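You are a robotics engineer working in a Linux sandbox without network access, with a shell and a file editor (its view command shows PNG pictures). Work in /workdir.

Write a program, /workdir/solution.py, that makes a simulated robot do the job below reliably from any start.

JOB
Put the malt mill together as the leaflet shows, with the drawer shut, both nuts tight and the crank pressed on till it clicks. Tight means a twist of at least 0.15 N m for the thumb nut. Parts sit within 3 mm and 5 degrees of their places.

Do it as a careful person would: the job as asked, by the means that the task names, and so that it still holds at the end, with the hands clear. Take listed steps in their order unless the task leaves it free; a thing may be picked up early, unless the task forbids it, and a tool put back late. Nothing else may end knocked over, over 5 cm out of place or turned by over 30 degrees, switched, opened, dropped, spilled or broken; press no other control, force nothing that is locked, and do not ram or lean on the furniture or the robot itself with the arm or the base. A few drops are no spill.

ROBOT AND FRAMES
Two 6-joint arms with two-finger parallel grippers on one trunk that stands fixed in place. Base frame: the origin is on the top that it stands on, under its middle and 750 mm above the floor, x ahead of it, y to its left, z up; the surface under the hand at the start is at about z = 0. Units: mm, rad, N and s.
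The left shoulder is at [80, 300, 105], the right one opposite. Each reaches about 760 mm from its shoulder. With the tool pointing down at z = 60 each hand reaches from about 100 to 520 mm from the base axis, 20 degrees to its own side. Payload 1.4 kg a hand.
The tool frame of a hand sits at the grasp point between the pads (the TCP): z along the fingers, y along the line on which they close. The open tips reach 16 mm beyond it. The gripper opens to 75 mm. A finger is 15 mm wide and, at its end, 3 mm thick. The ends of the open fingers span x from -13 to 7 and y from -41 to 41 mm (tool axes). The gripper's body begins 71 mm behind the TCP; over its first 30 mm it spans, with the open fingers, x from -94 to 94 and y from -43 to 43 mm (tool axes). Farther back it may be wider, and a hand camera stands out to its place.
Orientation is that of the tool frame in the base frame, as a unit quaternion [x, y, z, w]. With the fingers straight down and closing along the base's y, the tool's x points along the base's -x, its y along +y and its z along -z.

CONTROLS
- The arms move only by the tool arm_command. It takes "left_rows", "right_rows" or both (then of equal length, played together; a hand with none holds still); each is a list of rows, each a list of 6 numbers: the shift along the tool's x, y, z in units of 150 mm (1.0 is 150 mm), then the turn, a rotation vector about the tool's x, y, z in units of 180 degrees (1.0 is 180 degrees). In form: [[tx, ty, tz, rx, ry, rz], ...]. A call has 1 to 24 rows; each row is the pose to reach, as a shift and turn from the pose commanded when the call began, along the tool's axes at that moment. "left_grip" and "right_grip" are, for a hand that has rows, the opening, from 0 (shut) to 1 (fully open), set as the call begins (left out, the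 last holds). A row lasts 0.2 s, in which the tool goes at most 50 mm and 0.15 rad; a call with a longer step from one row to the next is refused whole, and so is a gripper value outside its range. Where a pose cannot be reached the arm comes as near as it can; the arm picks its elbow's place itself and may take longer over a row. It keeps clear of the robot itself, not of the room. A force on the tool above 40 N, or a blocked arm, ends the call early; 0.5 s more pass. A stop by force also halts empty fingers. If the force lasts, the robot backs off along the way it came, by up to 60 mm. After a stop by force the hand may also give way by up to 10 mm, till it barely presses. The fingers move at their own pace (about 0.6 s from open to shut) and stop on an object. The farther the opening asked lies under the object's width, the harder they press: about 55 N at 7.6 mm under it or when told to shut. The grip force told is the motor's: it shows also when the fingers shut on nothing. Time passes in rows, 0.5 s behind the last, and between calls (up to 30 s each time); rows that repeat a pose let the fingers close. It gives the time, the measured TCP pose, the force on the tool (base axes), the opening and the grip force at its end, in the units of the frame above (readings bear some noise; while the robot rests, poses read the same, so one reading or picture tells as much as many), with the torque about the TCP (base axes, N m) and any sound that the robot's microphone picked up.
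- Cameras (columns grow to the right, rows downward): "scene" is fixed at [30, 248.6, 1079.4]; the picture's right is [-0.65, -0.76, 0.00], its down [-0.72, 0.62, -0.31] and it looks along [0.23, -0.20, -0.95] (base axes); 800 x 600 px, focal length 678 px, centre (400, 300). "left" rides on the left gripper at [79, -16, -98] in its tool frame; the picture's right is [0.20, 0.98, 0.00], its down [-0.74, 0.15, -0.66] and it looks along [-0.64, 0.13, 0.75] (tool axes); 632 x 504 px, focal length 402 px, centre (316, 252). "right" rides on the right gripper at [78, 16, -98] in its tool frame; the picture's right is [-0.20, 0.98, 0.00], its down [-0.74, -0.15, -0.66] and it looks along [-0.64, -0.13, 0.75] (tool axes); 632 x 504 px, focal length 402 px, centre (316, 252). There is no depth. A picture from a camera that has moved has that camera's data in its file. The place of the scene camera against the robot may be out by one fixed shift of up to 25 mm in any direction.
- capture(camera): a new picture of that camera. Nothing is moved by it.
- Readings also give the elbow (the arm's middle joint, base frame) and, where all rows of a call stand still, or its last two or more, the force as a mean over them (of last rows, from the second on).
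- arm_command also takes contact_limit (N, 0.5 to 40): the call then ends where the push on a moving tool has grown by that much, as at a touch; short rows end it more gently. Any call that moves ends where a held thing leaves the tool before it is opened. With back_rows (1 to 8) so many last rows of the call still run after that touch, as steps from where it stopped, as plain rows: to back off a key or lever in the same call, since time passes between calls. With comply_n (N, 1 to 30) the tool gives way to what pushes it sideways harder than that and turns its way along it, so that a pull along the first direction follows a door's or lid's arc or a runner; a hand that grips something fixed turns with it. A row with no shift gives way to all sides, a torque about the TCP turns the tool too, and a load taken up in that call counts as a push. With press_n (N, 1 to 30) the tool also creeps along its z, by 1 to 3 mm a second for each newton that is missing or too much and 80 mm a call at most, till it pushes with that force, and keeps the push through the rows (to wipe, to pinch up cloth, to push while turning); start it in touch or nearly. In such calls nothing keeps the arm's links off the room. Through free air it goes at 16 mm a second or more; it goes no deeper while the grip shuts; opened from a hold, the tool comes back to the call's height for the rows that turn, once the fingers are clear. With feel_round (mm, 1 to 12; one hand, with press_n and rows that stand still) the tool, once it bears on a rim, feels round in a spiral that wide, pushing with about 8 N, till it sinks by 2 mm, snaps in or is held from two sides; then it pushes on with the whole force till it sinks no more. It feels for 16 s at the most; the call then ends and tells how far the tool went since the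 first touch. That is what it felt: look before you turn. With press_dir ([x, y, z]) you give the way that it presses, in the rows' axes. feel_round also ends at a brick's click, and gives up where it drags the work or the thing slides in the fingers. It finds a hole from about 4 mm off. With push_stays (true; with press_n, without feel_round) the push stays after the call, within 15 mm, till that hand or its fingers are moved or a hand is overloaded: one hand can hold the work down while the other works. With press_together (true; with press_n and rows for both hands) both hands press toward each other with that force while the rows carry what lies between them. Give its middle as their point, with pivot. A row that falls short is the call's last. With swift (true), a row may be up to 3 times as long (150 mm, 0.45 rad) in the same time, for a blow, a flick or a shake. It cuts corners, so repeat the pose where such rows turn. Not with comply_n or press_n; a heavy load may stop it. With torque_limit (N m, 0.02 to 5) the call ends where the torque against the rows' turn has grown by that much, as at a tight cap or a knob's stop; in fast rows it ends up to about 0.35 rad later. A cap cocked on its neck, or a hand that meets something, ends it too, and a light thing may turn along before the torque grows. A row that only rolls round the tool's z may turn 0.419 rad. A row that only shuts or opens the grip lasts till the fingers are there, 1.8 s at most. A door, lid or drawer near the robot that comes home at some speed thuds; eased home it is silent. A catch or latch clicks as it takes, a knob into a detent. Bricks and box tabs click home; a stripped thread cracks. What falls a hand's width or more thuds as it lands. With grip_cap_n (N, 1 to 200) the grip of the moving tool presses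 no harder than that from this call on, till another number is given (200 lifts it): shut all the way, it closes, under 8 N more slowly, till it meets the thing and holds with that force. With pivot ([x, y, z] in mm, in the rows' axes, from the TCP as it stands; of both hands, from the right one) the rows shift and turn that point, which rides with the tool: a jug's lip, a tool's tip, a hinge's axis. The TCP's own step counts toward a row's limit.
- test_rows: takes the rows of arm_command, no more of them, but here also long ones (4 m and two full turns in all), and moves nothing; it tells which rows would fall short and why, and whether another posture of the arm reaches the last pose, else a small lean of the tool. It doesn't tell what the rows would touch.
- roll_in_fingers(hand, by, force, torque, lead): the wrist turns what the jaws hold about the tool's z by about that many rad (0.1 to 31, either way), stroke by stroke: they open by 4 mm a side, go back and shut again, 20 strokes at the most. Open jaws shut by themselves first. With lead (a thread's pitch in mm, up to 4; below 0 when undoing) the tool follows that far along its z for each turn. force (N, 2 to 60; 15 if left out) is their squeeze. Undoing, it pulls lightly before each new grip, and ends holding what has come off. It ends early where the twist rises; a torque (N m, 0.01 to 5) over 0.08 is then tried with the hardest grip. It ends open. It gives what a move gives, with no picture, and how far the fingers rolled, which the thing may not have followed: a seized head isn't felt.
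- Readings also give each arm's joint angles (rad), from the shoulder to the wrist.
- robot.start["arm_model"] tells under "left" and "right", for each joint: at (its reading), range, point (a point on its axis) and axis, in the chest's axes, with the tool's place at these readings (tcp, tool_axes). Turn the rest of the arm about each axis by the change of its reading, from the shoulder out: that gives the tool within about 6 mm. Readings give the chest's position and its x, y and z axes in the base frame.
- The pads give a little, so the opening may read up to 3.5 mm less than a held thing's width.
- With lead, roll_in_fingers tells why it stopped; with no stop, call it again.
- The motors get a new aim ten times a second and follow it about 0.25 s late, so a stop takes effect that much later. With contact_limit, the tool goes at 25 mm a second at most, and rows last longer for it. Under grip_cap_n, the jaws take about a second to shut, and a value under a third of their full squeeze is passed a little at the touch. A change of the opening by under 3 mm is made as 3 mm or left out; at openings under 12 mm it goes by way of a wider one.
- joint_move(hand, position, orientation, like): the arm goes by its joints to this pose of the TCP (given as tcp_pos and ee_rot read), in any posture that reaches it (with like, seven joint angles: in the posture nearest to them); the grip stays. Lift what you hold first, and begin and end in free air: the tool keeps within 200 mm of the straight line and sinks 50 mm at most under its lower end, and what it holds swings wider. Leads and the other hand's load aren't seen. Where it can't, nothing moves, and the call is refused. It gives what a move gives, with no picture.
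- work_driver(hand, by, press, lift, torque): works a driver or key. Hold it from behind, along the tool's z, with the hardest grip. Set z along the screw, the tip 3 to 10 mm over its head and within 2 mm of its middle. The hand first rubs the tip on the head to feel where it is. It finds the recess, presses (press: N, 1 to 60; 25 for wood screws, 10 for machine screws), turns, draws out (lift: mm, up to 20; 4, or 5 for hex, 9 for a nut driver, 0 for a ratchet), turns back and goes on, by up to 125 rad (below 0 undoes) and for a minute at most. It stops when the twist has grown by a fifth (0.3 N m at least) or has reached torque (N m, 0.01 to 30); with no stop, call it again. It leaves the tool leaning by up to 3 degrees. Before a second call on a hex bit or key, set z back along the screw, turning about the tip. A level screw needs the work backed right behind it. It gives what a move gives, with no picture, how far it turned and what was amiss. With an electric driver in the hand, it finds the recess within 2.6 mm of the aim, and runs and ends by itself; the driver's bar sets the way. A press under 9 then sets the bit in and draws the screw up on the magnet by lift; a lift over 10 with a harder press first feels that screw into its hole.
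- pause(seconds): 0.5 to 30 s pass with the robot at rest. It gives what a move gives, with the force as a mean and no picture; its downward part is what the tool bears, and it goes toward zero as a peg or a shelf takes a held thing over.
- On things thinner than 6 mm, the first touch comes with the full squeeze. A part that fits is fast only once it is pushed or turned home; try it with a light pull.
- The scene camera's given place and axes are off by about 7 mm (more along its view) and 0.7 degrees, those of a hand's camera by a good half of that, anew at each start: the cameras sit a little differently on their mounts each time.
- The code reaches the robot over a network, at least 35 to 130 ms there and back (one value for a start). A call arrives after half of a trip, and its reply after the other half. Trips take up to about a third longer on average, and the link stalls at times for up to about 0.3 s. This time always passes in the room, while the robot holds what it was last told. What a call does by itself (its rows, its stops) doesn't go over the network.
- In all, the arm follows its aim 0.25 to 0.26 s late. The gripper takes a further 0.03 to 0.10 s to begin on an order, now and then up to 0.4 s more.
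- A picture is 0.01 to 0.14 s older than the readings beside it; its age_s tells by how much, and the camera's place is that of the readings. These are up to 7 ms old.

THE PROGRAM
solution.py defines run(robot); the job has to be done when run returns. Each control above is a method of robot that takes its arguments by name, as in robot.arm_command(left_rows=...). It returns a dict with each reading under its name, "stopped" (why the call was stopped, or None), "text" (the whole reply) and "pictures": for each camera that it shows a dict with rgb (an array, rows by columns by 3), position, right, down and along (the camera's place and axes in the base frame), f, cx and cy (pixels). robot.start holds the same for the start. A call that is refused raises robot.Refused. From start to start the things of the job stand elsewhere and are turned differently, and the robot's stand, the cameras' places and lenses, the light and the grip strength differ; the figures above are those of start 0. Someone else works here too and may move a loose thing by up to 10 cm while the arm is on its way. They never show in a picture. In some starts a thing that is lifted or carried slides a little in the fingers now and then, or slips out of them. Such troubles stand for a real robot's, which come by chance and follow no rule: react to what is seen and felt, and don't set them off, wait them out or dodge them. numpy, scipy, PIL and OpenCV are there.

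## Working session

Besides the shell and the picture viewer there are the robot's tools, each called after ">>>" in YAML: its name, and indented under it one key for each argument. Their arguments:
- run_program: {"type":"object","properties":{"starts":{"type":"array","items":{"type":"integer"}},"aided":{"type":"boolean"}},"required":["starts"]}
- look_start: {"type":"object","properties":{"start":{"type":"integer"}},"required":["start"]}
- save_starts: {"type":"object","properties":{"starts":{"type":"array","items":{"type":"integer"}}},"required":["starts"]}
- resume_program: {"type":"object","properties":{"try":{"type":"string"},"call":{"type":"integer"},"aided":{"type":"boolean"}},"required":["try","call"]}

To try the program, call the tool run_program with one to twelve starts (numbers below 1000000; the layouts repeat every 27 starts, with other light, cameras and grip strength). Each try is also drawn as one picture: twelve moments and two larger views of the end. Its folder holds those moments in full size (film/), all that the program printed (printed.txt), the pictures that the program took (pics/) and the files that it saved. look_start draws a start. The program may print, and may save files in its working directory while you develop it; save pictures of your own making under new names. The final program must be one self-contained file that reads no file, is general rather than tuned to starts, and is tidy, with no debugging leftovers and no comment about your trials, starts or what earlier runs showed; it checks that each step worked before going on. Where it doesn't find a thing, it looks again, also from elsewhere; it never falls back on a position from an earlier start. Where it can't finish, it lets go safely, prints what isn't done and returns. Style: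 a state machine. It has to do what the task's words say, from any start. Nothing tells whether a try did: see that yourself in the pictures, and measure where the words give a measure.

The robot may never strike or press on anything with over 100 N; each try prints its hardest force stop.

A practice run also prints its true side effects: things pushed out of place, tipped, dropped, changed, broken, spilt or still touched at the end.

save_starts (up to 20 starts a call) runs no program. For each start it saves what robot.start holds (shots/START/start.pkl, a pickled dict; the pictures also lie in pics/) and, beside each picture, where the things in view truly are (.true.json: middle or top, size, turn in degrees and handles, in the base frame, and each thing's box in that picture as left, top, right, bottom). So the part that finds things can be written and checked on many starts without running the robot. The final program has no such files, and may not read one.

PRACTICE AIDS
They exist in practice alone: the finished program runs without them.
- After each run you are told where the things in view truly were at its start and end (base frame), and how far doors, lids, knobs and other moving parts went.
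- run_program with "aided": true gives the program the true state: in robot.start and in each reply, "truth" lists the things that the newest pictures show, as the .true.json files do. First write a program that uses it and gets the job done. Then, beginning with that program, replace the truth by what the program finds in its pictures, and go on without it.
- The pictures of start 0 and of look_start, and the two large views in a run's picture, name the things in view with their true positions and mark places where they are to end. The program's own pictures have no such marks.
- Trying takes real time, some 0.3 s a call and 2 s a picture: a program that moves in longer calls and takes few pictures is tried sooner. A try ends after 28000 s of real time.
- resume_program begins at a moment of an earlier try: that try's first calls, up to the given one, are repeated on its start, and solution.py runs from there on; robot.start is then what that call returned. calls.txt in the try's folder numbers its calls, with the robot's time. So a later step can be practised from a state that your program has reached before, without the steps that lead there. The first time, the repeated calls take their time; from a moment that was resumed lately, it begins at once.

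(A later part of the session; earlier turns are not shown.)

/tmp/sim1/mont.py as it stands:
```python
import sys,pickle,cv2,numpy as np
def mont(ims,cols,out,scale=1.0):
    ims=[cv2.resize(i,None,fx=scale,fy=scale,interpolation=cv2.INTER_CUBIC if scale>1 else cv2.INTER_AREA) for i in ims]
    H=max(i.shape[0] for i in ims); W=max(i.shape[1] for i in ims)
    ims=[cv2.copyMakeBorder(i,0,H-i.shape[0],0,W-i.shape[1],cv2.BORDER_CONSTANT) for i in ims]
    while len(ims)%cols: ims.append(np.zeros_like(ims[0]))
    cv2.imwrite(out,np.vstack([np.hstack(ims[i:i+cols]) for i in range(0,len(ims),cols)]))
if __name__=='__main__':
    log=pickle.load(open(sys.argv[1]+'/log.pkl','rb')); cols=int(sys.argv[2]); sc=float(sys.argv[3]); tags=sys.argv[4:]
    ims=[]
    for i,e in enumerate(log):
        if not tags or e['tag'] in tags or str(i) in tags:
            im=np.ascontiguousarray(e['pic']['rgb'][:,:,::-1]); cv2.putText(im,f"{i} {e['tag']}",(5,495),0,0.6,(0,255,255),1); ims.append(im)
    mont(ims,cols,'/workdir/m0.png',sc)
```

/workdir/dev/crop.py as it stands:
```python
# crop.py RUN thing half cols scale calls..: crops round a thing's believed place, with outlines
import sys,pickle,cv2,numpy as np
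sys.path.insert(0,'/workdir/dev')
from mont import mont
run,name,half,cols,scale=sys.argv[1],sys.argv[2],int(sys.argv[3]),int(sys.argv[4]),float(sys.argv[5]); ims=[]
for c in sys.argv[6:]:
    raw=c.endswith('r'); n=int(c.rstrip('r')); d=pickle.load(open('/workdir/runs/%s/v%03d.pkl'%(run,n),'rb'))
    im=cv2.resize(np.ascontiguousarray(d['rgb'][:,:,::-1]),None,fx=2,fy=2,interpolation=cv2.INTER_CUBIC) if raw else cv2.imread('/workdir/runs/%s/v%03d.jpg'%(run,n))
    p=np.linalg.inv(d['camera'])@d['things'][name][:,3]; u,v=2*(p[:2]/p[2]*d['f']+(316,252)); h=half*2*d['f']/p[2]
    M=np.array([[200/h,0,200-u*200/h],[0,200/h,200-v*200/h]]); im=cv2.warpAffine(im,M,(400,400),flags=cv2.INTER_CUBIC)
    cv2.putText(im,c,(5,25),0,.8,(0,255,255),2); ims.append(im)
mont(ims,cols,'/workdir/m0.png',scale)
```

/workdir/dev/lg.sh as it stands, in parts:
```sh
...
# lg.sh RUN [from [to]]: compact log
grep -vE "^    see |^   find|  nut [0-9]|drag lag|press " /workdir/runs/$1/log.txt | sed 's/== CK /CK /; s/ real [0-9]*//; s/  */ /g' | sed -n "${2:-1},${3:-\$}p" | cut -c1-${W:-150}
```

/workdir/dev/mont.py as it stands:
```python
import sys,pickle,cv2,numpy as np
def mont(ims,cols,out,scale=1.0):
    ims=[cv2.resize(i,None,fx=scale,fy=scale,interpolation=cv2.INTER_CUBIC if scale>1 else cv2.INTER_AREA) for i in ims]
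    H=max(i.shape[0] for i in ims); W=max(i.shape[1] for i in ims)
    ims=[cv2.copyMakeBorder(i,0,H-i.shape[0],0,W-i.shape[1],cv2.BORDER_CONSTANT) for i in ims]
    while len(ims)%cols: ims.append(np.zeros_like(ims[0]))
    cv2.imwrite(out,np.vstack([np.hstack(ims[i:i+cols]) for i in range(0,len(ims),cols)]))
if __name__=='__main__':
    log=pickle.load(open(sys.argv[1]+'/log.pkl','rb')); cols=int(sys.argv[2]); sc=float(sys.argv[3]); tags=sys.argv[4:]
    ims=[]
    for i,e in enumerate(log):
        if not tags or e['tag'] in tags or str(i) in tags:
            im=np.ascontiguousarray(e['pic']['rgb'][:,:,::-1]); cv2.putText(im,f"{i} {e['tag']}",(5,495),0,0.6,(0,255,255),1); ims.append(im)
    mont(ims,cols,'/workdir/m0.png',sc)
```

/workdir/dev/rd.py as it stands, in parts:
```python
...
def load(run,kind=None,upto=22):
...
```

```bash
cd /workdir; sed -n '/CK fetch a thumb nut/,$p' runs/053_start9/log.txt | grep -vE "^      nut [0-9]|see .*(board|frame)|see .* l nut|caught" | sed 's/  */ /g; s/ real [0-9]*//; s/the commanded pose is now.*one//' | cut -c1-110 | head -150; grep -B8 -A3 "missed the frame" runs/053_start9/log.txt | cut -c1-150
```

```text
== CK fetch a thumb nut call 457 t 714
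 fetch nut 1 1.3 right [-2.1 -3.6 12.6] lean 21 4.5
== CK feed a thumb nut call 480 t 748
 left 1.7 off [ 0.2 -1.3 -0. ] 0.5 lag [ 0.7 2.6 -4.1] F [ 0. -2. 13.]
 pull [-0.2 -0.8 0.9] [ 0. -0. -0.]
 left 2.4 off [ 0.2 -1.3 -0. ] 0.3 lag [ 0. 3.3 -3.2] F [ 0. -0. 9.]
 pull [-0.1 0.6 0.4] [ 1. -1. -2.]
 see 495 r nut 1 q 0.62 a 54 slack 2.8 [-0.4 -0.7 0.1 -2. 1.1 0. ] 
 left 0.2 off [ 0.3 -1.3 -0. ] 0.2 lag [-0.1 4.3 -2.4] F [-1. -4. 13.]
 pull [-0.7 -1.6 1.8] [-0. -2. -2.]
 left 1.2 off [-0.5 -0.9 -0. ] 0.2 lag [ 0.4 3.5 -3.4] F [ 1. -0. 5.]
 ! 513 stopped in row 3 (right hand): the held thing left the tool;  {}
a thumb nut: the nut 1 slipped out of the fingers
 find nut 1 [0.33, 0.32, 0.29] [152. 19. 160.] [-0. -0. 1.] 339
 find nut 1 [0.54, 0.2, 0.19] [152. 21. 159.] [-0. -0. 1.] 367
== CK fetch a thumb nut call 554 t 890
 fetch nut 1 1.2 left [-1.1 4.1 12.6] lean 23 4.5
 see 571 r nut 1 q 0.18 a 30 slack 4.5 [ 0.6 -0.1 -0.2 0. -0. 0. ] BAD
 see 573 r nut 1 q 0.22 a 28 slack 4.6 [ 0. -0. -0.3 0.1 -0.1 0. ] BAD
== CK feed a thumb nut call 575 t 922
 left 0.9 off [0.3 0.3 0. ] 0.4 lag [ 0.2 0.1 -3.1] F [-1. 0. 6.]
 pull [1. 1.5 0.5] [ 0. 1. -2.]
 see 583 r nut 1 q 0.26 a 26 slack 2.0 [ 0.7 -0.1 0.1 -0. -0. -0. ] BAD
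 left 2.6 off [ 1.4 -1.3 -0. ] 0.9 lag [-2.2 1.4 -4.3] F [ 0. -0. 9.]
 pull [ 1. -0.4 -0.2] [-0. 2. -2.]
 see 591 r nut 1 q 0.26 a 28 slack 1.8 [-0.1 -0.2 -0.4 -0. -0. 0. ] BAD
 left 1.3 off [0. 0.8 0. ] 0.6 lag [ 1.4 -0.7 -3.9] F [-0. 2. 12.]
 pull [1.4 1.7 0.3] [ 0. 0. -2.]
 see 601 r nut 1 q 0.25 a 27 slack 4.0 [ 0.8 -0.3 -0.3 -0.1 -0.1 -0. ] BAD
 left 0.6 off [0.1 0.3 0. ] 0.2 lag [-0.7 -3.2 -3.2] F [-1. 3. 6.]
 pull [-0.3 -1.4 1. ] [-0. -0. -2.]
 see 612 r nut 1 q 0.23 a 26 slack 2.2 [ 0.3 -0.5 -0.5 -0. -0.1 -0. ] BAD
 left 1.5 off [-0.1 1. 0. ] 0.2 lag [ 0.6 -2.5 -3.9] F [-1. 2. 12.]
 pull [0.3 0.6 0.4] [-1. 2. -2.]
 see 621 r nut 1 q 0.27 a 24 slack 2.0 [-0.4 0.3 0.2 -0. 0. -0. ] BAD
 left 0.0 off [-0.3 1.2 0. ] 0.2 lag [ 0.7 -4. -2. ] F [-3. 6. 13.]
 pull [0.4 1.6 3.2] [ 0. 1. -1.]
 see 634 r nut 1 q 0.31 a 23 slack 4.1 [ 0.4 -0.2 -0.3 -0.1 -0.1 -0. ] 
 left 1.8 off [ 1. 0.1 -0. ] 0.5 lag [-0.2 -1.2 -3.6] F [0. 0. 6.]
 pull [ 0.7 -0.7 -1.1] [-1. 2. -1.]
 see 643 r nut 1 q 0.34 a 22 slack 1.7 [-0.2 0.3 0.2 -0. -0. 0. ] 
 left 1.0 off [-0.8 1.2 0. ] 0.3 lag [ 0.7 -4.1 -3.2] F [ 0. 3. 10.]
 pull [-1.1 -0. 6.8] [ 1. -0. -22.]
== CK fasten a thumb nut call 658 t 995
 stroke left 105.0 23
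 ! 752 stopped in row 9 (left hand): the torque grew by the amount asked;  {}
 ! 756 stopped in row 6 (left hand): the torque grew by the amount asked;  {}
 see 760 r nut 1 q 0.00 a 0 slack 3.5 [-0. 0. 0. 0. 0. 0.] BAD
 check 1 1 [-0. 0.5 0.1 1.9 0.6 -0.1]
== CK fetch a thumb nut call 761 t 1227
 fetch nut 2 1.8 right [ 1.4 -2.5 13. ] lean 13 4.5
 see 774 r nut 2 q 0.49 a 60 slack 5.1 [ 3. -2.9 1.9 -0.3 -0. 0. ] 
== CK feed a thumb nut call 784 t 1264
 left 3.4 off [ 0.1 -0.2 -0. ] 1.0 lag [-0.1 0.1 -5.3] F [ 0. 0. 14.]
 pull [-0.6 0.1 -0.1] [-2. -2. -3.]
 left 2.1 off [-0. -1.1 -0. ] 0.1 lag [ 0.3 1.5 -3.4] F [ 1. 1. 11.]
 pull [-0.6 -0.2 0.1] [-2. -2. -2.]
 left 1.5 off [-0.4 -0. 0. ] 0.3 lag [ 0.9 0.1 -3.6] F [2. 1. 9.]
 pull [-0.1 -0.7 0.2] [-0. -1. -2.]
 left 1.2 off [ 0. -0.7 -0. ] 0.8 lag [ 1.1 2. -3.4] F [ 0. 0. 11.]
 pull [0.3 0. 0.1] [-2. -2. -3.]
 left 1.4 off [-0.8 -0.3 -0. ] 0.2 lag [ 0.9 1.9 -3.2] F [-2. -2. 5.]
 pull [ 0.4 0.5 -0.6] [-2. -3. -2.]
 left 1.9 off [ 0.4 -0.6 -0. ] 0.3 lag [-1.1 0.5 -3.7] F [0. 2. 8.]
 pull [-1.7 -1.6 -0.5] [-1. 1. -1.]
 see 835 r nut 2 q 0.53 a 67 slack 2.5 [ 0.7 -1.3 -0. -2.2 -1.3 -0. ] 
 left 0.4 off [-0.3 0.1 0. ] 0.2 lag [-0.6 0.7 -3.4] F [ 2. 0. 11.]
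 pull [-1. -0.9 1.4] [-0. 0. -2.]
 see 851 r nut 2 q 0.48 a 67 slack 2.6 [ 0.4 -0.8 0. -2.3 -1.5 0. ] 
 left 2.6 off [-0.1 -0.1 -0. ] 0.3 lag [ 0.4 0.2 -3.7] F [1. 2. 8.]
 pull [-1. -1. -0.8] [-1. -2. -2.]
 left 1.8 off [-0.1 -0.8 -0. ] 0.3 lag [ 0.1 1.8 -4.4] F [ 1. -0. 10.]
 pull [-0.9 -0.4 -0.6] [-1. -2. -2.]
 left 2.8 off [ 1.3 -0.7 -0. ] 0.9 lag [-2.1 1.9 -4.1] F [-1. -2. 7.]
 pull [ 0.4 -0.6 -0. ] [-1. -2. -2.]
 see 880 r nut 2 q 0.54 a 65 slack 2.5 [ 0.2 -1. -0.5 -4.2 -1.5 -0. ] 
 left 1.4 off [-0.1 -0.2 -0. ] 0.4 lag [-0.1 1.2 -3.8] F [ 0. -0. 9.]
 pull [-1.4 -0.7 -0.1] [-1. 0. -1.]
 left 2.4 off [0.1 0.4 0. ] 0.5 lag [-0.7 -0.5 -4.1] F [-2. -2. 6.]
 pull [-1.2 -1.2 0.3] [-1. -2. -2.]
a thumb nut: the nut 2 does not go in
== CK feed a thumb nut call 914 t 1380
 left 1.9 off [-0.6 -0.2 -0. ] 0.4 lag [ 1.1 0.4 -3.2] F [0. 0. 5.]
 pull [-0.6 -0.8 -0.6] [-1. -1. -2.]
 left 1.5 off [ 0.1 -0.4 -0. ] 0.3 lag [ 1.6 1.3 -3.1] F [-0. -0. 8.]
 pull [0.1 0. 0.6] [-1. -1. -2.]
 ! 935 stopped in row 2 (right hand): the held thing left the tool;  {}
a thumb nut: the nut 2 slipped out of the fingers
 find nut 2 [0.6, 0.59, 0.23] [252. -16. 161.] [ 0. -0. 1.] 268
== CK fetch a thumb nut call 954 t 1446
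 fetch nut 2 1.2 right [ 2.8 -4.8 11.9] lean 30 4.5
== CK feed a thumb nut call 973 t 1470
 left 2.2 off [-0.1 -0.5 -0. ] 0.3 lag [ 0.4 0.5 -3.8] F [-1. -1. 9.]
 pull [-1.8 -3.1 0. ] [-0. -1. -2.]
 left 1.7 off [-0.1 -1.2 -0. ] 0.2 lag [ 1.6 1.9 -4.2] F [-4. -4. 9.]
 pull [-0. -0.9 0.7] [-0. -1. -2.]
 left 1.2 off [-0.5 -1.9 -0. ] 0.2 lag [ 1.7 4.4 -3.1] F [-2. -2. 12.]
 pull [-0.1 -0.2 1.4] [ 1. 0. -1.]
 left 0.9 off [-0.6 -0.6 -0. ] 0.4 lag [ 0.4 2.2 -3.7] F [-2. -2. 11.]
 pull [-2.2 -0.7 -0. ] [-1. -2. -2.]
 left 1.4 off [-0.1 0.2 0. ] 0.1 lag [ 1.4 1.4 -3.1] F [-0. -1. 6.]
 ! 1015 stopped in row 4 (right hand): the held thing left the tool;  {}
a thumb nut: the nut 2 slipped out of the fingers
 find nut 2 [0.27, 0.23, 0.2] [252. -17. 161.] [ 0. -0. 1.] 207
 find nut 2 [0.23, 0.22, 0.21] [221. -81. 22.] [ 1. -0. -0.] 194
 find nut 2 [0.25, 0.22, 0.21] [171. -90. 34.] [ 0.9 -0. 0.3] 177
== CK fetch a thumb nut call 1095 t 1702
 see 1097 r nut 2 q 0.48 a 57 slack 21.5 [ -5. -22.8 4. 2.1 21.8 0.2] 
a thumb nut: the nut 2 is not where it was
== CK fetch a thumb nut call 1098 t 1712
 fetch nut 2 7.0 right [10.9 1.4 0. ] lean 41 stopover
 see 1101 r drawer q 0.35 a 198 slack 1.5 [-0.3 -0.1 -0.3 0.1 0.1 -0.2] 
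 see 1101 r nut 2 q 0.40 a 55 slack 9.5 [ 8.1 -5.2 -3.7 0.4 5. -0.1] 
a thumb nut: the nut 2 has to be taken another way
== CK fetch a thumb nut call 1103 t 1727
 fetch nut 2 7.2 right [11. 0. 0.] lean 45 stopover
 see 1106 r drawer q 0.27 a 115 slack 1.2 [ 0. -0.4 0. 0.2 -0.1 -0. ] 
 see 1106 r nut 2 q 0.36 a 62 slack 4.2 [-2.5 -0.6 1.1 -0. -1.5 -0. ] 
 see 1108 r nut 2 q 0.35 a 43 slack 7.9 [ 1.6 2.5 2.8 0.1 -6.8 -0.1] 
a thumb nut: the fingers missed the nut 2
== CK fetch a thumb nut call 1116 t 1760
 fetch nut 2 6.9 right [11. 0. 0.] lean 37 stopover
 see 1118 r drawer q 0.16 a 105 slack 1.2 [ 0. -0.3 0.4 -0. 0.2 0.1] BAD
 see 1118 r nut 2 q 0.43 a 65 slack 7.9 [ -0.9 -10.9 1.2 -0.5 -2.8 -0. ] 
 see 1120 r nut 2 q 0.26 a 66 slack 3.8 [-0.8 -0.1 1.2 -0.3 -1. -0. ] BAD
a thumb nut: the fingers missed the nut 2
== CK fetch a thumb nut call 1128 t 1782
 fetch nut 2 6.8 right [11. 0. 0.] lean 35 stopover
 see 1130 r drawer q 0.17 a 117 slack 1.1 [0.3 0. 0.4 0.2 0. 0.1] BAD
 see 1130 r nut 2 q 0.45 a 63 slack 7.9 [ 0.6 0.1 0.7 0.2 -2.9 0. ] 
 see 1132 r nut 2 q 0.34 a 68 slack 8.6 [ 3.3 -0.5 1.7 -0. -3.1 0. ] 
a thumb nut: the fingers missed the nut 2
== CK fetch a thumb nut call 1140 t 1805
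 fetch nut 2 6.8 right [10.9 1.4 0. ] lean 29 stopover
 see 1142 r drawer q 0.12 a 110 slack 1.1 [ 0.4 0.3 0.1 0.1 -0.1 -0.1] BAD
 see 1142 r nut 2 q 0.36 a 64 slack 7.9 [-0.7 -4.5 1. 0.4 -2.8 -0. ] 
 see 1144 r nut 2 q 0.21 a 68 slack 3.9 [-1.5 0.6 1. -0.2 -1.1 0. ] BAD
a thumb nut: the fingers missed the nut 2
Not done: a thumb nut, the crank, the hopper, the lid.
      drag lag [-2.2 -5.8  1.3] [-1.5  0.9  1.1] F [ 4. -8.  0.] [-0.2 -0.1 -0.4] read [-6. 10. -2.] [ 0.  -0.1  0.1] 22.0 
    see 242 l frame q 0.47 a 297 slack 8.4 [-0.1  3.5  0.2  0.2 -0.3 -0.1] 
== CK stand_frame the drive roller call 243 t 407 real 620
   haul right 0.5 [-53.2   8.9  97.4] 23 4 4
    travel off 247 right 26 mm 1.4 [ 0.7  4.4 -3.2 -2.1 -0.4  1.5] [73.8  0.8 97.2 58.5 88.6 -0.9]
    see 249 r frame q 0.51 a 265 slack 3.0 [ 3.7 -4.5 -2.4  0.2 -0.  -0.3] 
  ! 250 stopped in row 5 (right hand): the force on the tool passed its limit at 58 N (the readings are from after the stop); the commanded pose is no
  ! 252 stopped in row 5 (right hand): the force on the tool passed its limit at 61 N (the readings are from after the stop); the commanded pose is no
the drive roller: the fingers missed the frame
== CK stand_frame the drive roller call 255 t 430 real 643
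== CK fetch the drive roller call 256 t 431 real 645
   fetch drive roller 1.1 right [-0.  0. 11.] lean 1 0.0
```

```bash
cd /workdir; sed -n '76,92p' runs/053_start11/calls.txt | cut -c1-200; ls runs/053_start11 | grep -v '^v' | head -30; grep -A12 "slipped" runs/053_start11/log.txt | cut -c1-140 | head -20; cd dev; python3 crop.py 053_start11 drawer 130 3 1.2 $(ls ../runs/053_start11/v1[01]*.jpg | sed 's/.*v//; s/.jpg//' | tail -3)
```

```text
76 167.9 s pause
77 169.6 s pause
78 170.7 s arm_command
79 176.2 s arm_command
80 177.0 s arm_command
81 177.1 s capture
82 178.8 s arm_command
83 178.9 s capture
84 180.2 s arm_command
85 181.0 s arm_command
86 181.8 s arm_command
87 183.2 s arm_command
88 184.9 s arm_command
89 185.0 s capture
90 192.6 s arm_command
91 194.0 s arm_command
92 198.0 s arm_command
calls.txt
ck_109_234.20.pkl
ck_119_250.40.pkl
ck_127_259.60.pkl
ck_135_268.50.pkl
ck_143_277.40.pkl
ck_151_287.10.pkl
ck_159_296.30.pkl
ck_167_305.50.pkl
ck_55_138.80.pkl
ck_76_167.90.pkl
ck_77_169.60.pkl
film
film.png
log.txt
pics
printed.txt
solution.py
the drawer: the drawer slipped out of the fingers
    see 98 l hopper board q 0.34 a 155 slack 2.6 [-1.9 -2.8  0.  -0.1 -0.   0.3] 
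    see 98 l hopper board q 0.35 a 181 slack 2.8 [ 0.4 -2.1 -3.2 -0.8 -0.1  0. ] 
    see 98 l hopper board q 0.31 a 131 slack 2.5 [ 1.1 -1.1 -0.5 -0.2 -0.1 -0. ] 
   find drawer [0.33, 0.24, 0.23] [186. 569.  30.] [0. 0. 1.] 715
    see 108 l hopper board q 0.36 a 128 slack 2.7 [-0.9 -1.3 -0.9 -0.2  0.   0.2] 
    see 108 l frame q 0.16 a 266 slack 2.9 [-2.4 -2.6  0.4  0.   0.1 -0.7] BAD
    see 108 l hopper board q 0.24 a 145 slack 3.0 [-3.  -4.6 -1.7 -0.5  0.2  0.2] BAD
    see 108 l frame q 0.58 a 165 slack 2.7 [-1.6  0.  -1.9 -0.4  0.2  0.2] 
    see 108 l frame q 0.05 a 169 slack 2.5 [-0.9  1.1  1.2  0.4 -0.   0.1] BAD
    see 108 l hopper board q 0.05 a 173 slack 2.7 [-1.3 -0.2  0.2  0.   0.1  0.1] BAD
   find drawer [0.4, 0.39, 0.25] [184. 569.  32.] [0. 0. 1.] 1076
== CK fetch the drawer call 109 t 234 real 373Traceback (most recent call last):
  File "/workdir/dev/crop.py", line 9, in <module>
    p=np.linalg.inv(d['camera'])@d['things'][name][:,3]; u,v=2*(p[:2]/p[2]*d['f']+(316,252)); h=half*2*d['f']/p[2]
                                 ~~~~~~~~~~~^^^^^^
KeyError: 'drawer'
```

View /workdir/m0.png

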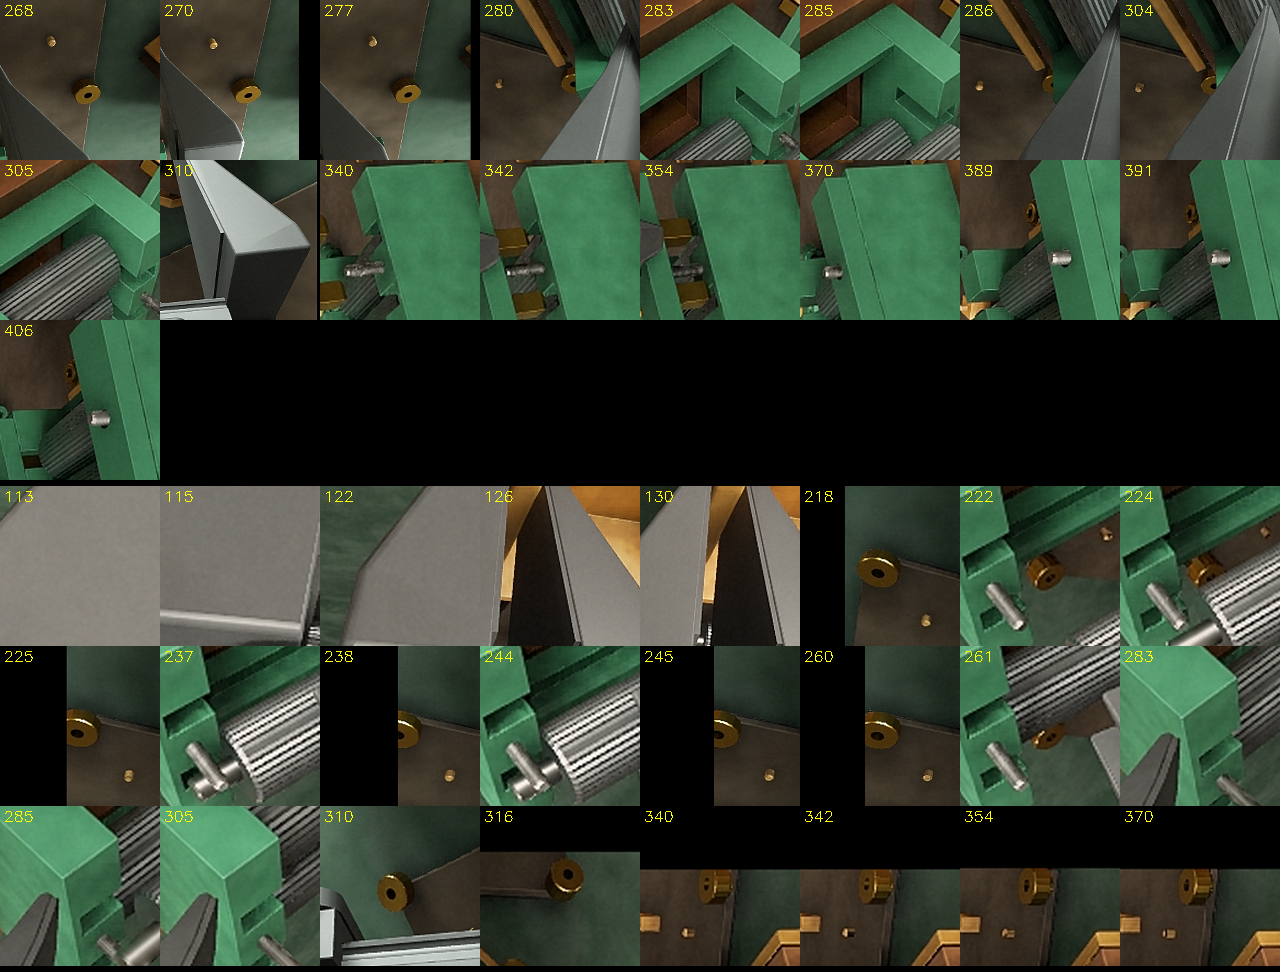

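View /workdir/runs/053_start11/film.png

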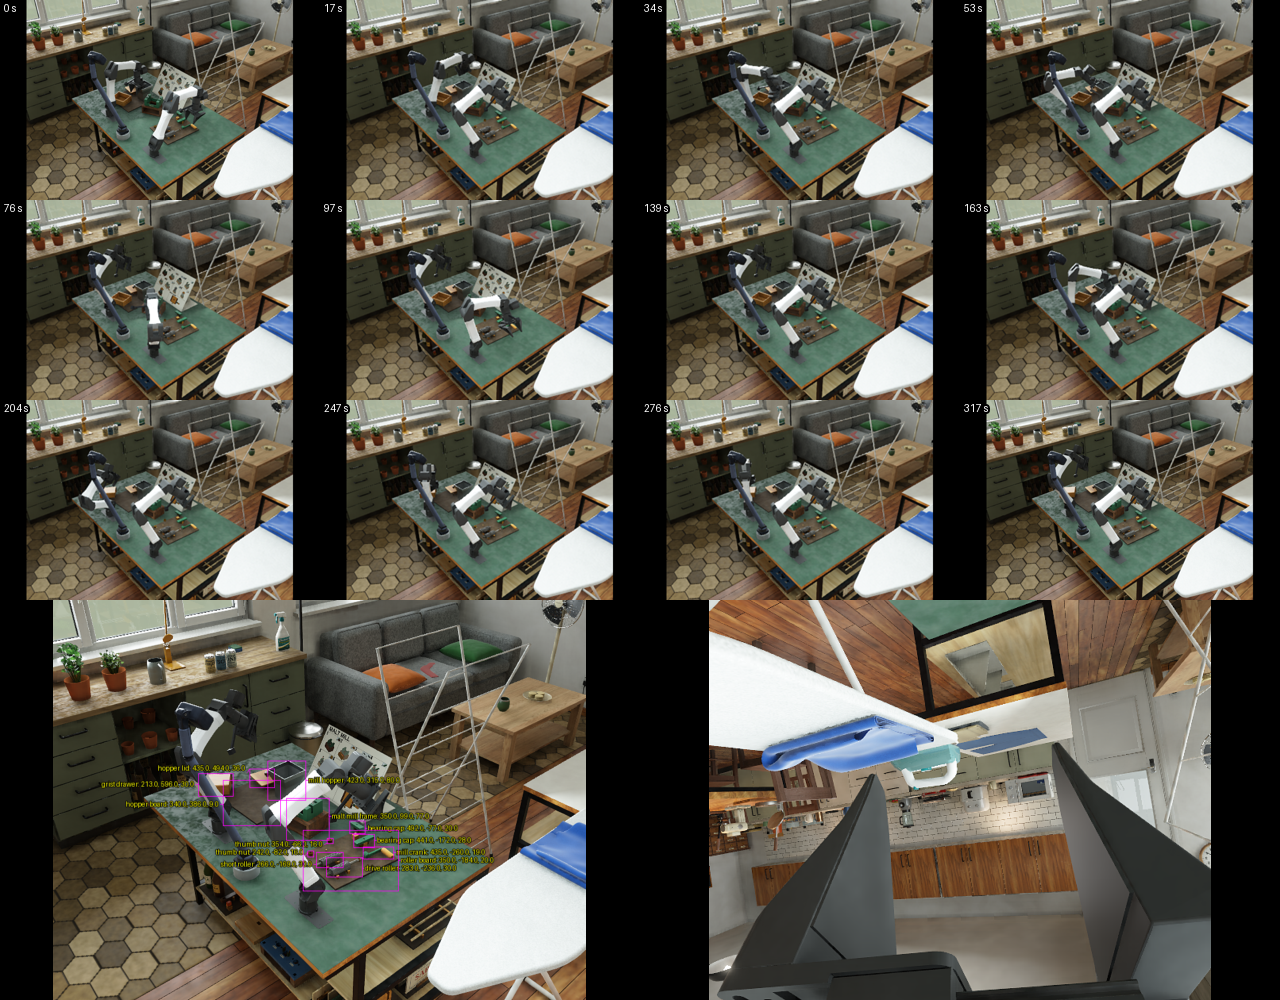

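```bash
cd /workdir/dev; ls ../runs/053_start11/v*.jpg | sed 's/.*v//; s/.jpg//' | tr '\n' ' '; python3 crop.py 053_start11 drawer 150 3 1.0 089 113 115; python3 - <<'EOF'
import pickle,numpy as np
d=pickle.load(open('/workdir/runs/053_start11/v089.pkl','rb')); print(d['tool'].round(2), d['things']['drawer'].round(2))
EOF
grep -h -B1 "slipped out" ../runs/044_start13/printed.txt ../runs/044_start2/printed.txt ../runs/049_start46/log.txt | cut -c1-170 | grep '!'
```

```text
058 060 075 081 083 089 098 108 113 115 121 123 129 131 137 139 145 147 153 155 161 163 169 171 [[ 3.2000e-01 -9.4000e-01  9.0000e-02  2.7179e+02]
 [-9.1000e-01 -3.3000e-01 -2.4000e-01  4.3572e+02]
 [ 2.6000e-01 -1.0000e-02 -9.7000e-01  8.7320e+01]
 [ 0.0000e+00  0.0000e+00  0.0000e+00  1.0000e+00]] [[-3.3000e-01 -9.4000e-01 -1.0000e-02  2.2587e+02]
 [ 9.4000e-01 -3.3000e-01  0.0000e+00  4.0365e+02]
 [-1.0000e-02 -0.0000e+00  1.0000e+00  4.1190e+01]
 [ 0.0000e+00  0.0000e+00  0.0000e+00  1.0000e+00]]
  ! 199 stopped in row 15 (left hand): the held thing left the tool; the commanded pose is now the measured one {'heard': 'thud'}
  ! 797 stopped in row 6 (right hand): the held thing left the tool; the commanded pose is now the measured one {}
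  ! 856 stopped in row 15 (right hand): the held thing left the tool; the commanded pose is now the measured one {}
  ! 65 stopped in row 6 (left hand): the held thing left the tool; the commanded pose is now the measured one {}
  ! 262 stopped in row 9 (right hand): the held thing left the tool; the commanded pose is now the measured one {'heard': 'thud'}
  ! 296 stopped in row 8 (right hand): the held thing left the tool; the commanded pose is now the measured one {}
  ! 368 stopped in row 2 (right hand): the held thing left the tool; the commanded pose is now the measured one {}
  ! 392 stopped in row 12 (right hand): the held thing left the tool; the commanded pose is now the measured one {}
  ! 414 stopped in row 22 (right hand): the held thing left the tool; the commanded pose is now the measured one {}
```

View /workdir/m0.png

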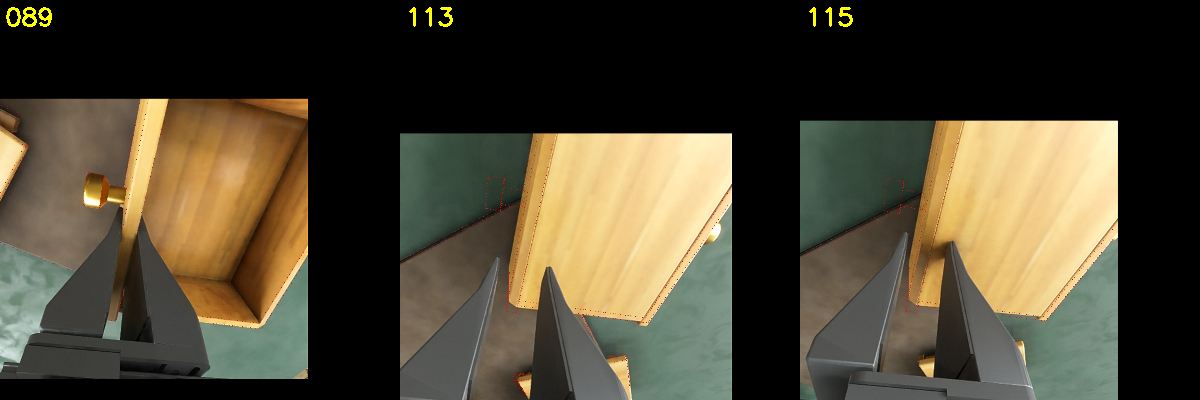

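```bash
cd /workdir
grep -n "SWEEP" dev/sol_c9a.py; grep -n "a thumb nut" -A2 dev/sol_c9a.py | head -5; cat src/75_floor.py; sed -n '/^class Thing/,$p' src/30_belief.py; for r in 044_start2 048_start3 049_start34; do python3 - <<EOF
import json,glob
fs=sorted(glob.glob('/workdir/runs/$r/pics/*.true.json'))
print(len(fs))
EOF
done; cat dev/ck.py
```

```text
1893:SWEEP = 80 * DEG              # the first stroke on a nut
2333:            *(Task("a thumb nut", self.nuts, Seat(frame, pose((x, 0, 152.2)) @ about(Z, TURNS), 19 * Z, [8], detours=about(Z, -SWEEP), lean=50 * DEG),
2562:        self.twist(move.hand, self.frame.pose @ move.home, SWEEP, 0.8)
2333:            *(Task("a thumb nut", self.nuts, Seat(frame, pose((x, 0, 152.2)) @ about(Z, TURNS), 19 * Z, [8], detours=about(Z, -SWEEP), lean=50 * DEG),
2334-                   self.start_nut, self.screw, (2, 8)) for x in (-STUD_X, STUD_X)),
2335-            Task("the crank", [self.crank], Seat(drive, pose(92.3 * X) @ about(X, TURNS), 20 * X, [3], np.abs(TURNS)), self.press_on),


# ---------------------------------------------------------------------------------------- floor

class Floor:
    """A map of how much room there is round each point of the table; `over_boards`, their plates do not count."""
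    CORNER, CELL = np.array([-100, -700]), 2

    def __init__(self, solids, over_boards=False):
        free = np.ones((700, 450), np.uint8)
        for shape, T in solids + [(FIXTURES, np.eye(4))]:
            for points, material in zip(shape.pieces, shape.materials):
                if not (over_boards and material == BOARD):
                    cv2.fillConvexPoly(free, cv2.convexHull(self.cells(apply(T, points))), 0)
        self.distances = self.CELL * cv2.distanceTransform(free, cv2.DIST_L2, 5).T

    def cells(self, points):
        return np.rint((points[..., :2] - self.CORNER) / self.CELL).astype(np.int32)

    def room(self, points):
        return self.distances[*np.moveaxis(np.clip(self.cells(points), 0, np.array(self.distances.shape) - 1), -1, 0)]

    def room_round(self, poses, xs, ys):
        """The room round a rectangle that is given in the axes of each of the poses."""
        grid = np.meshgrid(*(np.linspace(a, b, int((b - a) / 14) + 2) for a, b in (xs, ys)), 0)
        return functools.reduce(np.minimum, (self.room(apply(poses, point)) for point in np.stack(grid, -1).reshape(-1, 3)))


class Slides:
    """The `stands` to which the frame can be slid from `start`, with the room round each and the cost of the way there."""
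    STEP, TURNS = 10, 36
    ARM = 100         # the lever at which the frame's foot rubs on the table

    def __init__(self, solids, start):
        xs, ys = (np.arange((low - at) // self.STEP - 1, (high - at) // self.STEP + 3) * self.STEP
                  for at, low, high in zip(start[:2, 3], np.minimum((130, -250), start[:2, 3]), np.maximum((440, 250), start[:2, 3])))
        x, y, turn = np.meshgrid(xs, ys, np.arange(self.TURNS) * 2 * PI / self.TURNS, indexing="ij")
        self.start, self.changes = start, np.stack([x, y, turn], -1).reshape(-1, 3)
        self.stands = self.moved(self.changes)
        self.floor = Floor(solids)
        self.room = np.minimum(self.floor.room_round(self.stands, (-85, 85), (-62, 60)),
                               Floor(solids, over_boards=True).room_round(self.stands, (-10, 10), (-85, -65)))
        self.first = norm(self.changes).argmin()
        nodes = np.arange(x.size).reshape(x.shape)
        toll = np.where(self.room >= min(6, self.room[self.first]), 1 + (15 / np.maximum(self.room, 2)) ** 2, np.inf)
        toll[nodes[0]] = toll[nodes[:, 0]] = np.inf
        steps = np.array([step for step in itertools.product((-1, 0, 1), repeat=3) if step > (0, 0, 0)])
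        a, b = np.tile(nodes.ravel(), len(steps)), np.concatenate([np.roll(nodes, step, (0, 1, 2)).ravel() for step in steps])
        weights = np.repeat(norm(steps * (self.STEP, self.STEP, self.ARM * 2 * PI / self.TURNS)), x.size) * (toll[a] + toll[b]) / 2
        self.graph = coo_matrix((weights, (a, b)), (x.size, x.size)).tocsr()
        self.costs, self.before = dijkstra(self.graph, False, self.first, True)

    def moved(self, changes):
        here = self.start[:3, 3]
        return pose(here + changes * (1, 1, 0), changes * (0, 0, 1)) @ pose(-here) @ self.start

    def costs_from(self, index):
        return dijkstra(self.graph, False, index)

    def nearest(self, stand):
        far, turn = gap(self.stands, stand)
        return np.argmin(np.where(np.isfinite(self.costs), np.hypot(far, self.ARM * turn), np.inf))

    def path(self, index):
        """The frame's poses on the way to a stand, about 5 mm apart."""
        nodes = [index]
        while nodes[-1] != self.first:
            nodes.append(self.before[nodes[-1]])
        changes = self.changes[nodes[::-1]]
        changes[:, 2] = np.unwrap(changes[:, 2])
        for _ in range(4):
            changes[1:-1] = (changes[:-2] + 2 * changes[1:-1] + changes[2:]) / 4
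        gone = np.r_[0, np.cumsum(norm(np.diff(changes, axis=0) * (1, 1, self.ARM)))]
        marks = np.linspace(0, gone[-1], int(gone[-1] / 5) + 2)
        return self.moved(np.stack([np.interp(marks, gone, column) for column in changes.T], -1))
class Thing:
    """A rigid thing with a pose on its parent: an arm's tool, another thing, or None for the table."""

    def __init__(self, belief, name, shape, parent=None, local=None, cov=np.zeros((6, 6))):
        self.name, self.shape, self.parent, self.local = name, shape, parent, local
        self.last_pose = None
        self.denied = False       # the last picture spoke against its pose
        self.confirmed = False    # it was missed from near by, but then made out from afar
        belief.add(self, cov)

    @property
    def known(self):
        return self.local is not None and (not isinstance(self.parent, Thing) or self.parent.known)

    @property
    def pose(self):
        return self.parent.pose @ self.local if self.parent else self.local

    @property
    def middle(self):
        return apply(self.pose, self.shape.middle)

    def rides_on(self, other):
        return self is other or self.parent is other or isinstance(self.parent, Thing) and self.parent.rides_on(other)

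    def correct(self, change):
        if self.local is not None:
            self.local = self.local @ exp(change)

    def jacobian(self):
        J = np.eye(len(self.belief.P))[self.at]
        return J + adjoint(inv(self.local)) @ self.parent.jacobian() if self.parent else J

    def seen_from(self, other):
        """This thing's pose in the other's axes, and how that depends on the filter's errors."""
        T = inv(other.pose) @ self.pose
        return T, self.jacobian() - adjoint(inv(T)) @ other.jacobian()

    def attach(self, parent, noise=0):
        """From now on it moves with `parent`."""
        local, J = self.seen_from(parent) if parent else (self.pose, self.jacobian())
        self.parent, self.local = parent, local
        self.belief.restate(self.at, J, noise)

    def put(self, local, cov, parent=None):
        """Forgets all about it but this."""
        self.parent, self.local = parent, local
        self.belief.restate(self.at, np.zeros((6, len(self.belief.P))), cov)

    def lose(self):
        if self.known:
            self.last_pose = self.pose
        self.put(None, 0)

    @contextlib.contextmanager
    def supposed(self, local):
        """For planning: lets it be somewhere else for a while."""
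        actual, self.local = self.local, local
        try:
            yield
        finally:
            self.local = actual

    def relabel(self, turn):
        """Gives the thing, which has not moved, axes that are turned by `turn`."""
        self.local = self.local @ turn
        self.belief.restate(self.at, adjoint(inv(turn)) @ np.eye(len(self.belief.P))[self.at])

    def doubt(self, cov):
        self.belief.P[self.at, self.at] += cov


class ArmModel:
    """Where an arm's tool truly is, given its joint readings.

    Its errors: joint offsets (6), give of joints 2 to 5 under weight (4), the foot's shift and tilt
    (5), a small rest (6) that holds only near the present posture, and the gears' play (6), which
    changes with every move.
    """
    GIVE = np.array([0.08, 0.2, 0.3, 0.9]) * DEG
    DOUBT = np.r_[np.array([1, 1, 1.5, 3, 3, 3]) * DEG, np.array([0.06, 0.12, 0.3, 0.5]) * DEG, 10, 10, 5, 0.7 * DEG, 0.7 * DEG]
    REST = np.array([0.7, 0.7, 0.7, 0.2 * DEG, 0.2 * DEG, 0.2 * DEG, *np.array([0.11, 0.03, 0.03, 0.06, 0.12, 0.12]) * DEG])

    def __init__(self, belief, side, q):
        self.side, self.q, self.burden = side, q, 0
        self.errors = np.r_[np.zeros(6), self.GIVE, np.zeros(17)]
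        belief.add(self, np.diag(np.r_[self.DOUBT, self.REST] ** 2))

    def correct(self, change):
        self.errors = self.errors + change

    def doubt(self):
        foot = slice(self.at.start + 10, self.at.start + 13)
        self.belief.P[foot, foot] += np.diag([2.0, 2.0, 1.5]) ** 2

    def set_joints(self, q):
        keep = np.exp(-norm(q - self.q) / np.repeat([0.8, 0.02], 6))
        rest = slice(self.at.stop - 12, self.at.stop)
        self.belief.restate(rest, keep[:, None] * np.eye(len(self.belief.P))[rest], np.diag(self.REST ** 2 * (1 - keep ** 2)))
        self.errors[15:] *= keep
        self.q = q

    def _foot(self):
        pivot = LINK_ENDS[0] * (1, self.side, 1)
        return pose(pivot + self.errors[10:13], np.r_[self.errors[13:15], 0]) @ pose(-pivot)

    def _bend(self, q):
        return self.errors[:6] + self.errors[21:] + np.r_[0, self.errors[6:10], 0] * gravity_torques(self.side, q, self.burden)

    def links(self, q):
        foot = self._foot()
        chain = [foot @ T for T in links(self.side, q + self._bend(q))]
        return chain[:-1] + [chain[-1] @ exp(self.errors[15:21])]

    def tool(self, q):
        return self.links(q)[-1]

    @property
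    def pose(self):
        return self.tool(self.q)

    def solve(self, T):
        """The joint readings at which the tool is truly at T."""
        q = joints_for(self.side, inv(self._foot()) @ T @ exp(-self.errors[15:21]))
        return q - self._bend(np.nan_to_num(q) - self.errors[:6])

    def jacobian(self):
        chain = self.links(self.q)
        in_tool = [adjoint(inv(chain[-1]) @ T) for T in chain[:6] + [pose(chain[0][:3, 3])]]
        joints = np.array([A[:, 3:] @ axis for A, axis in zip(in_tool, joint_axes(self.side))]).T
        J = np.zeros((6, len(self.belief.P)))
        J[:, self.at] = np.hstack([joints, (joints * gravity_torques(self.side, self.q, self.burden))[:, 1:5], in_tool[6][:, :5], np.eye(6), joints])
        return J
0
0
0
from rd import *
np.set_printoptions(precision=1,suppress=True,linewidth=170)
Job.start_nut=lambda s:0
def ck(run,call):
    f=glob.glob('/workdir/runs/%s/ck_%d_*.pkl'%(run,call))[0]
    class R: start={}; Refused=RuntimeError
    import types
    m=types.ModuleType('__main__')
    class U(pickle.Unpickler):
        def persistent_load(s,k):
            a=k.split(':')
            if a[0]=='pinch': return list(PINCHES.values())[int(a[1])][int(a[2])]
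            return None if k in('spy','none') else getattr(S,a[1],None)
    w=U(open(f,"rb")).load()[1]
    for h in w.hands: h.model.__dict__.setdefault("burden",0)
    return w
```

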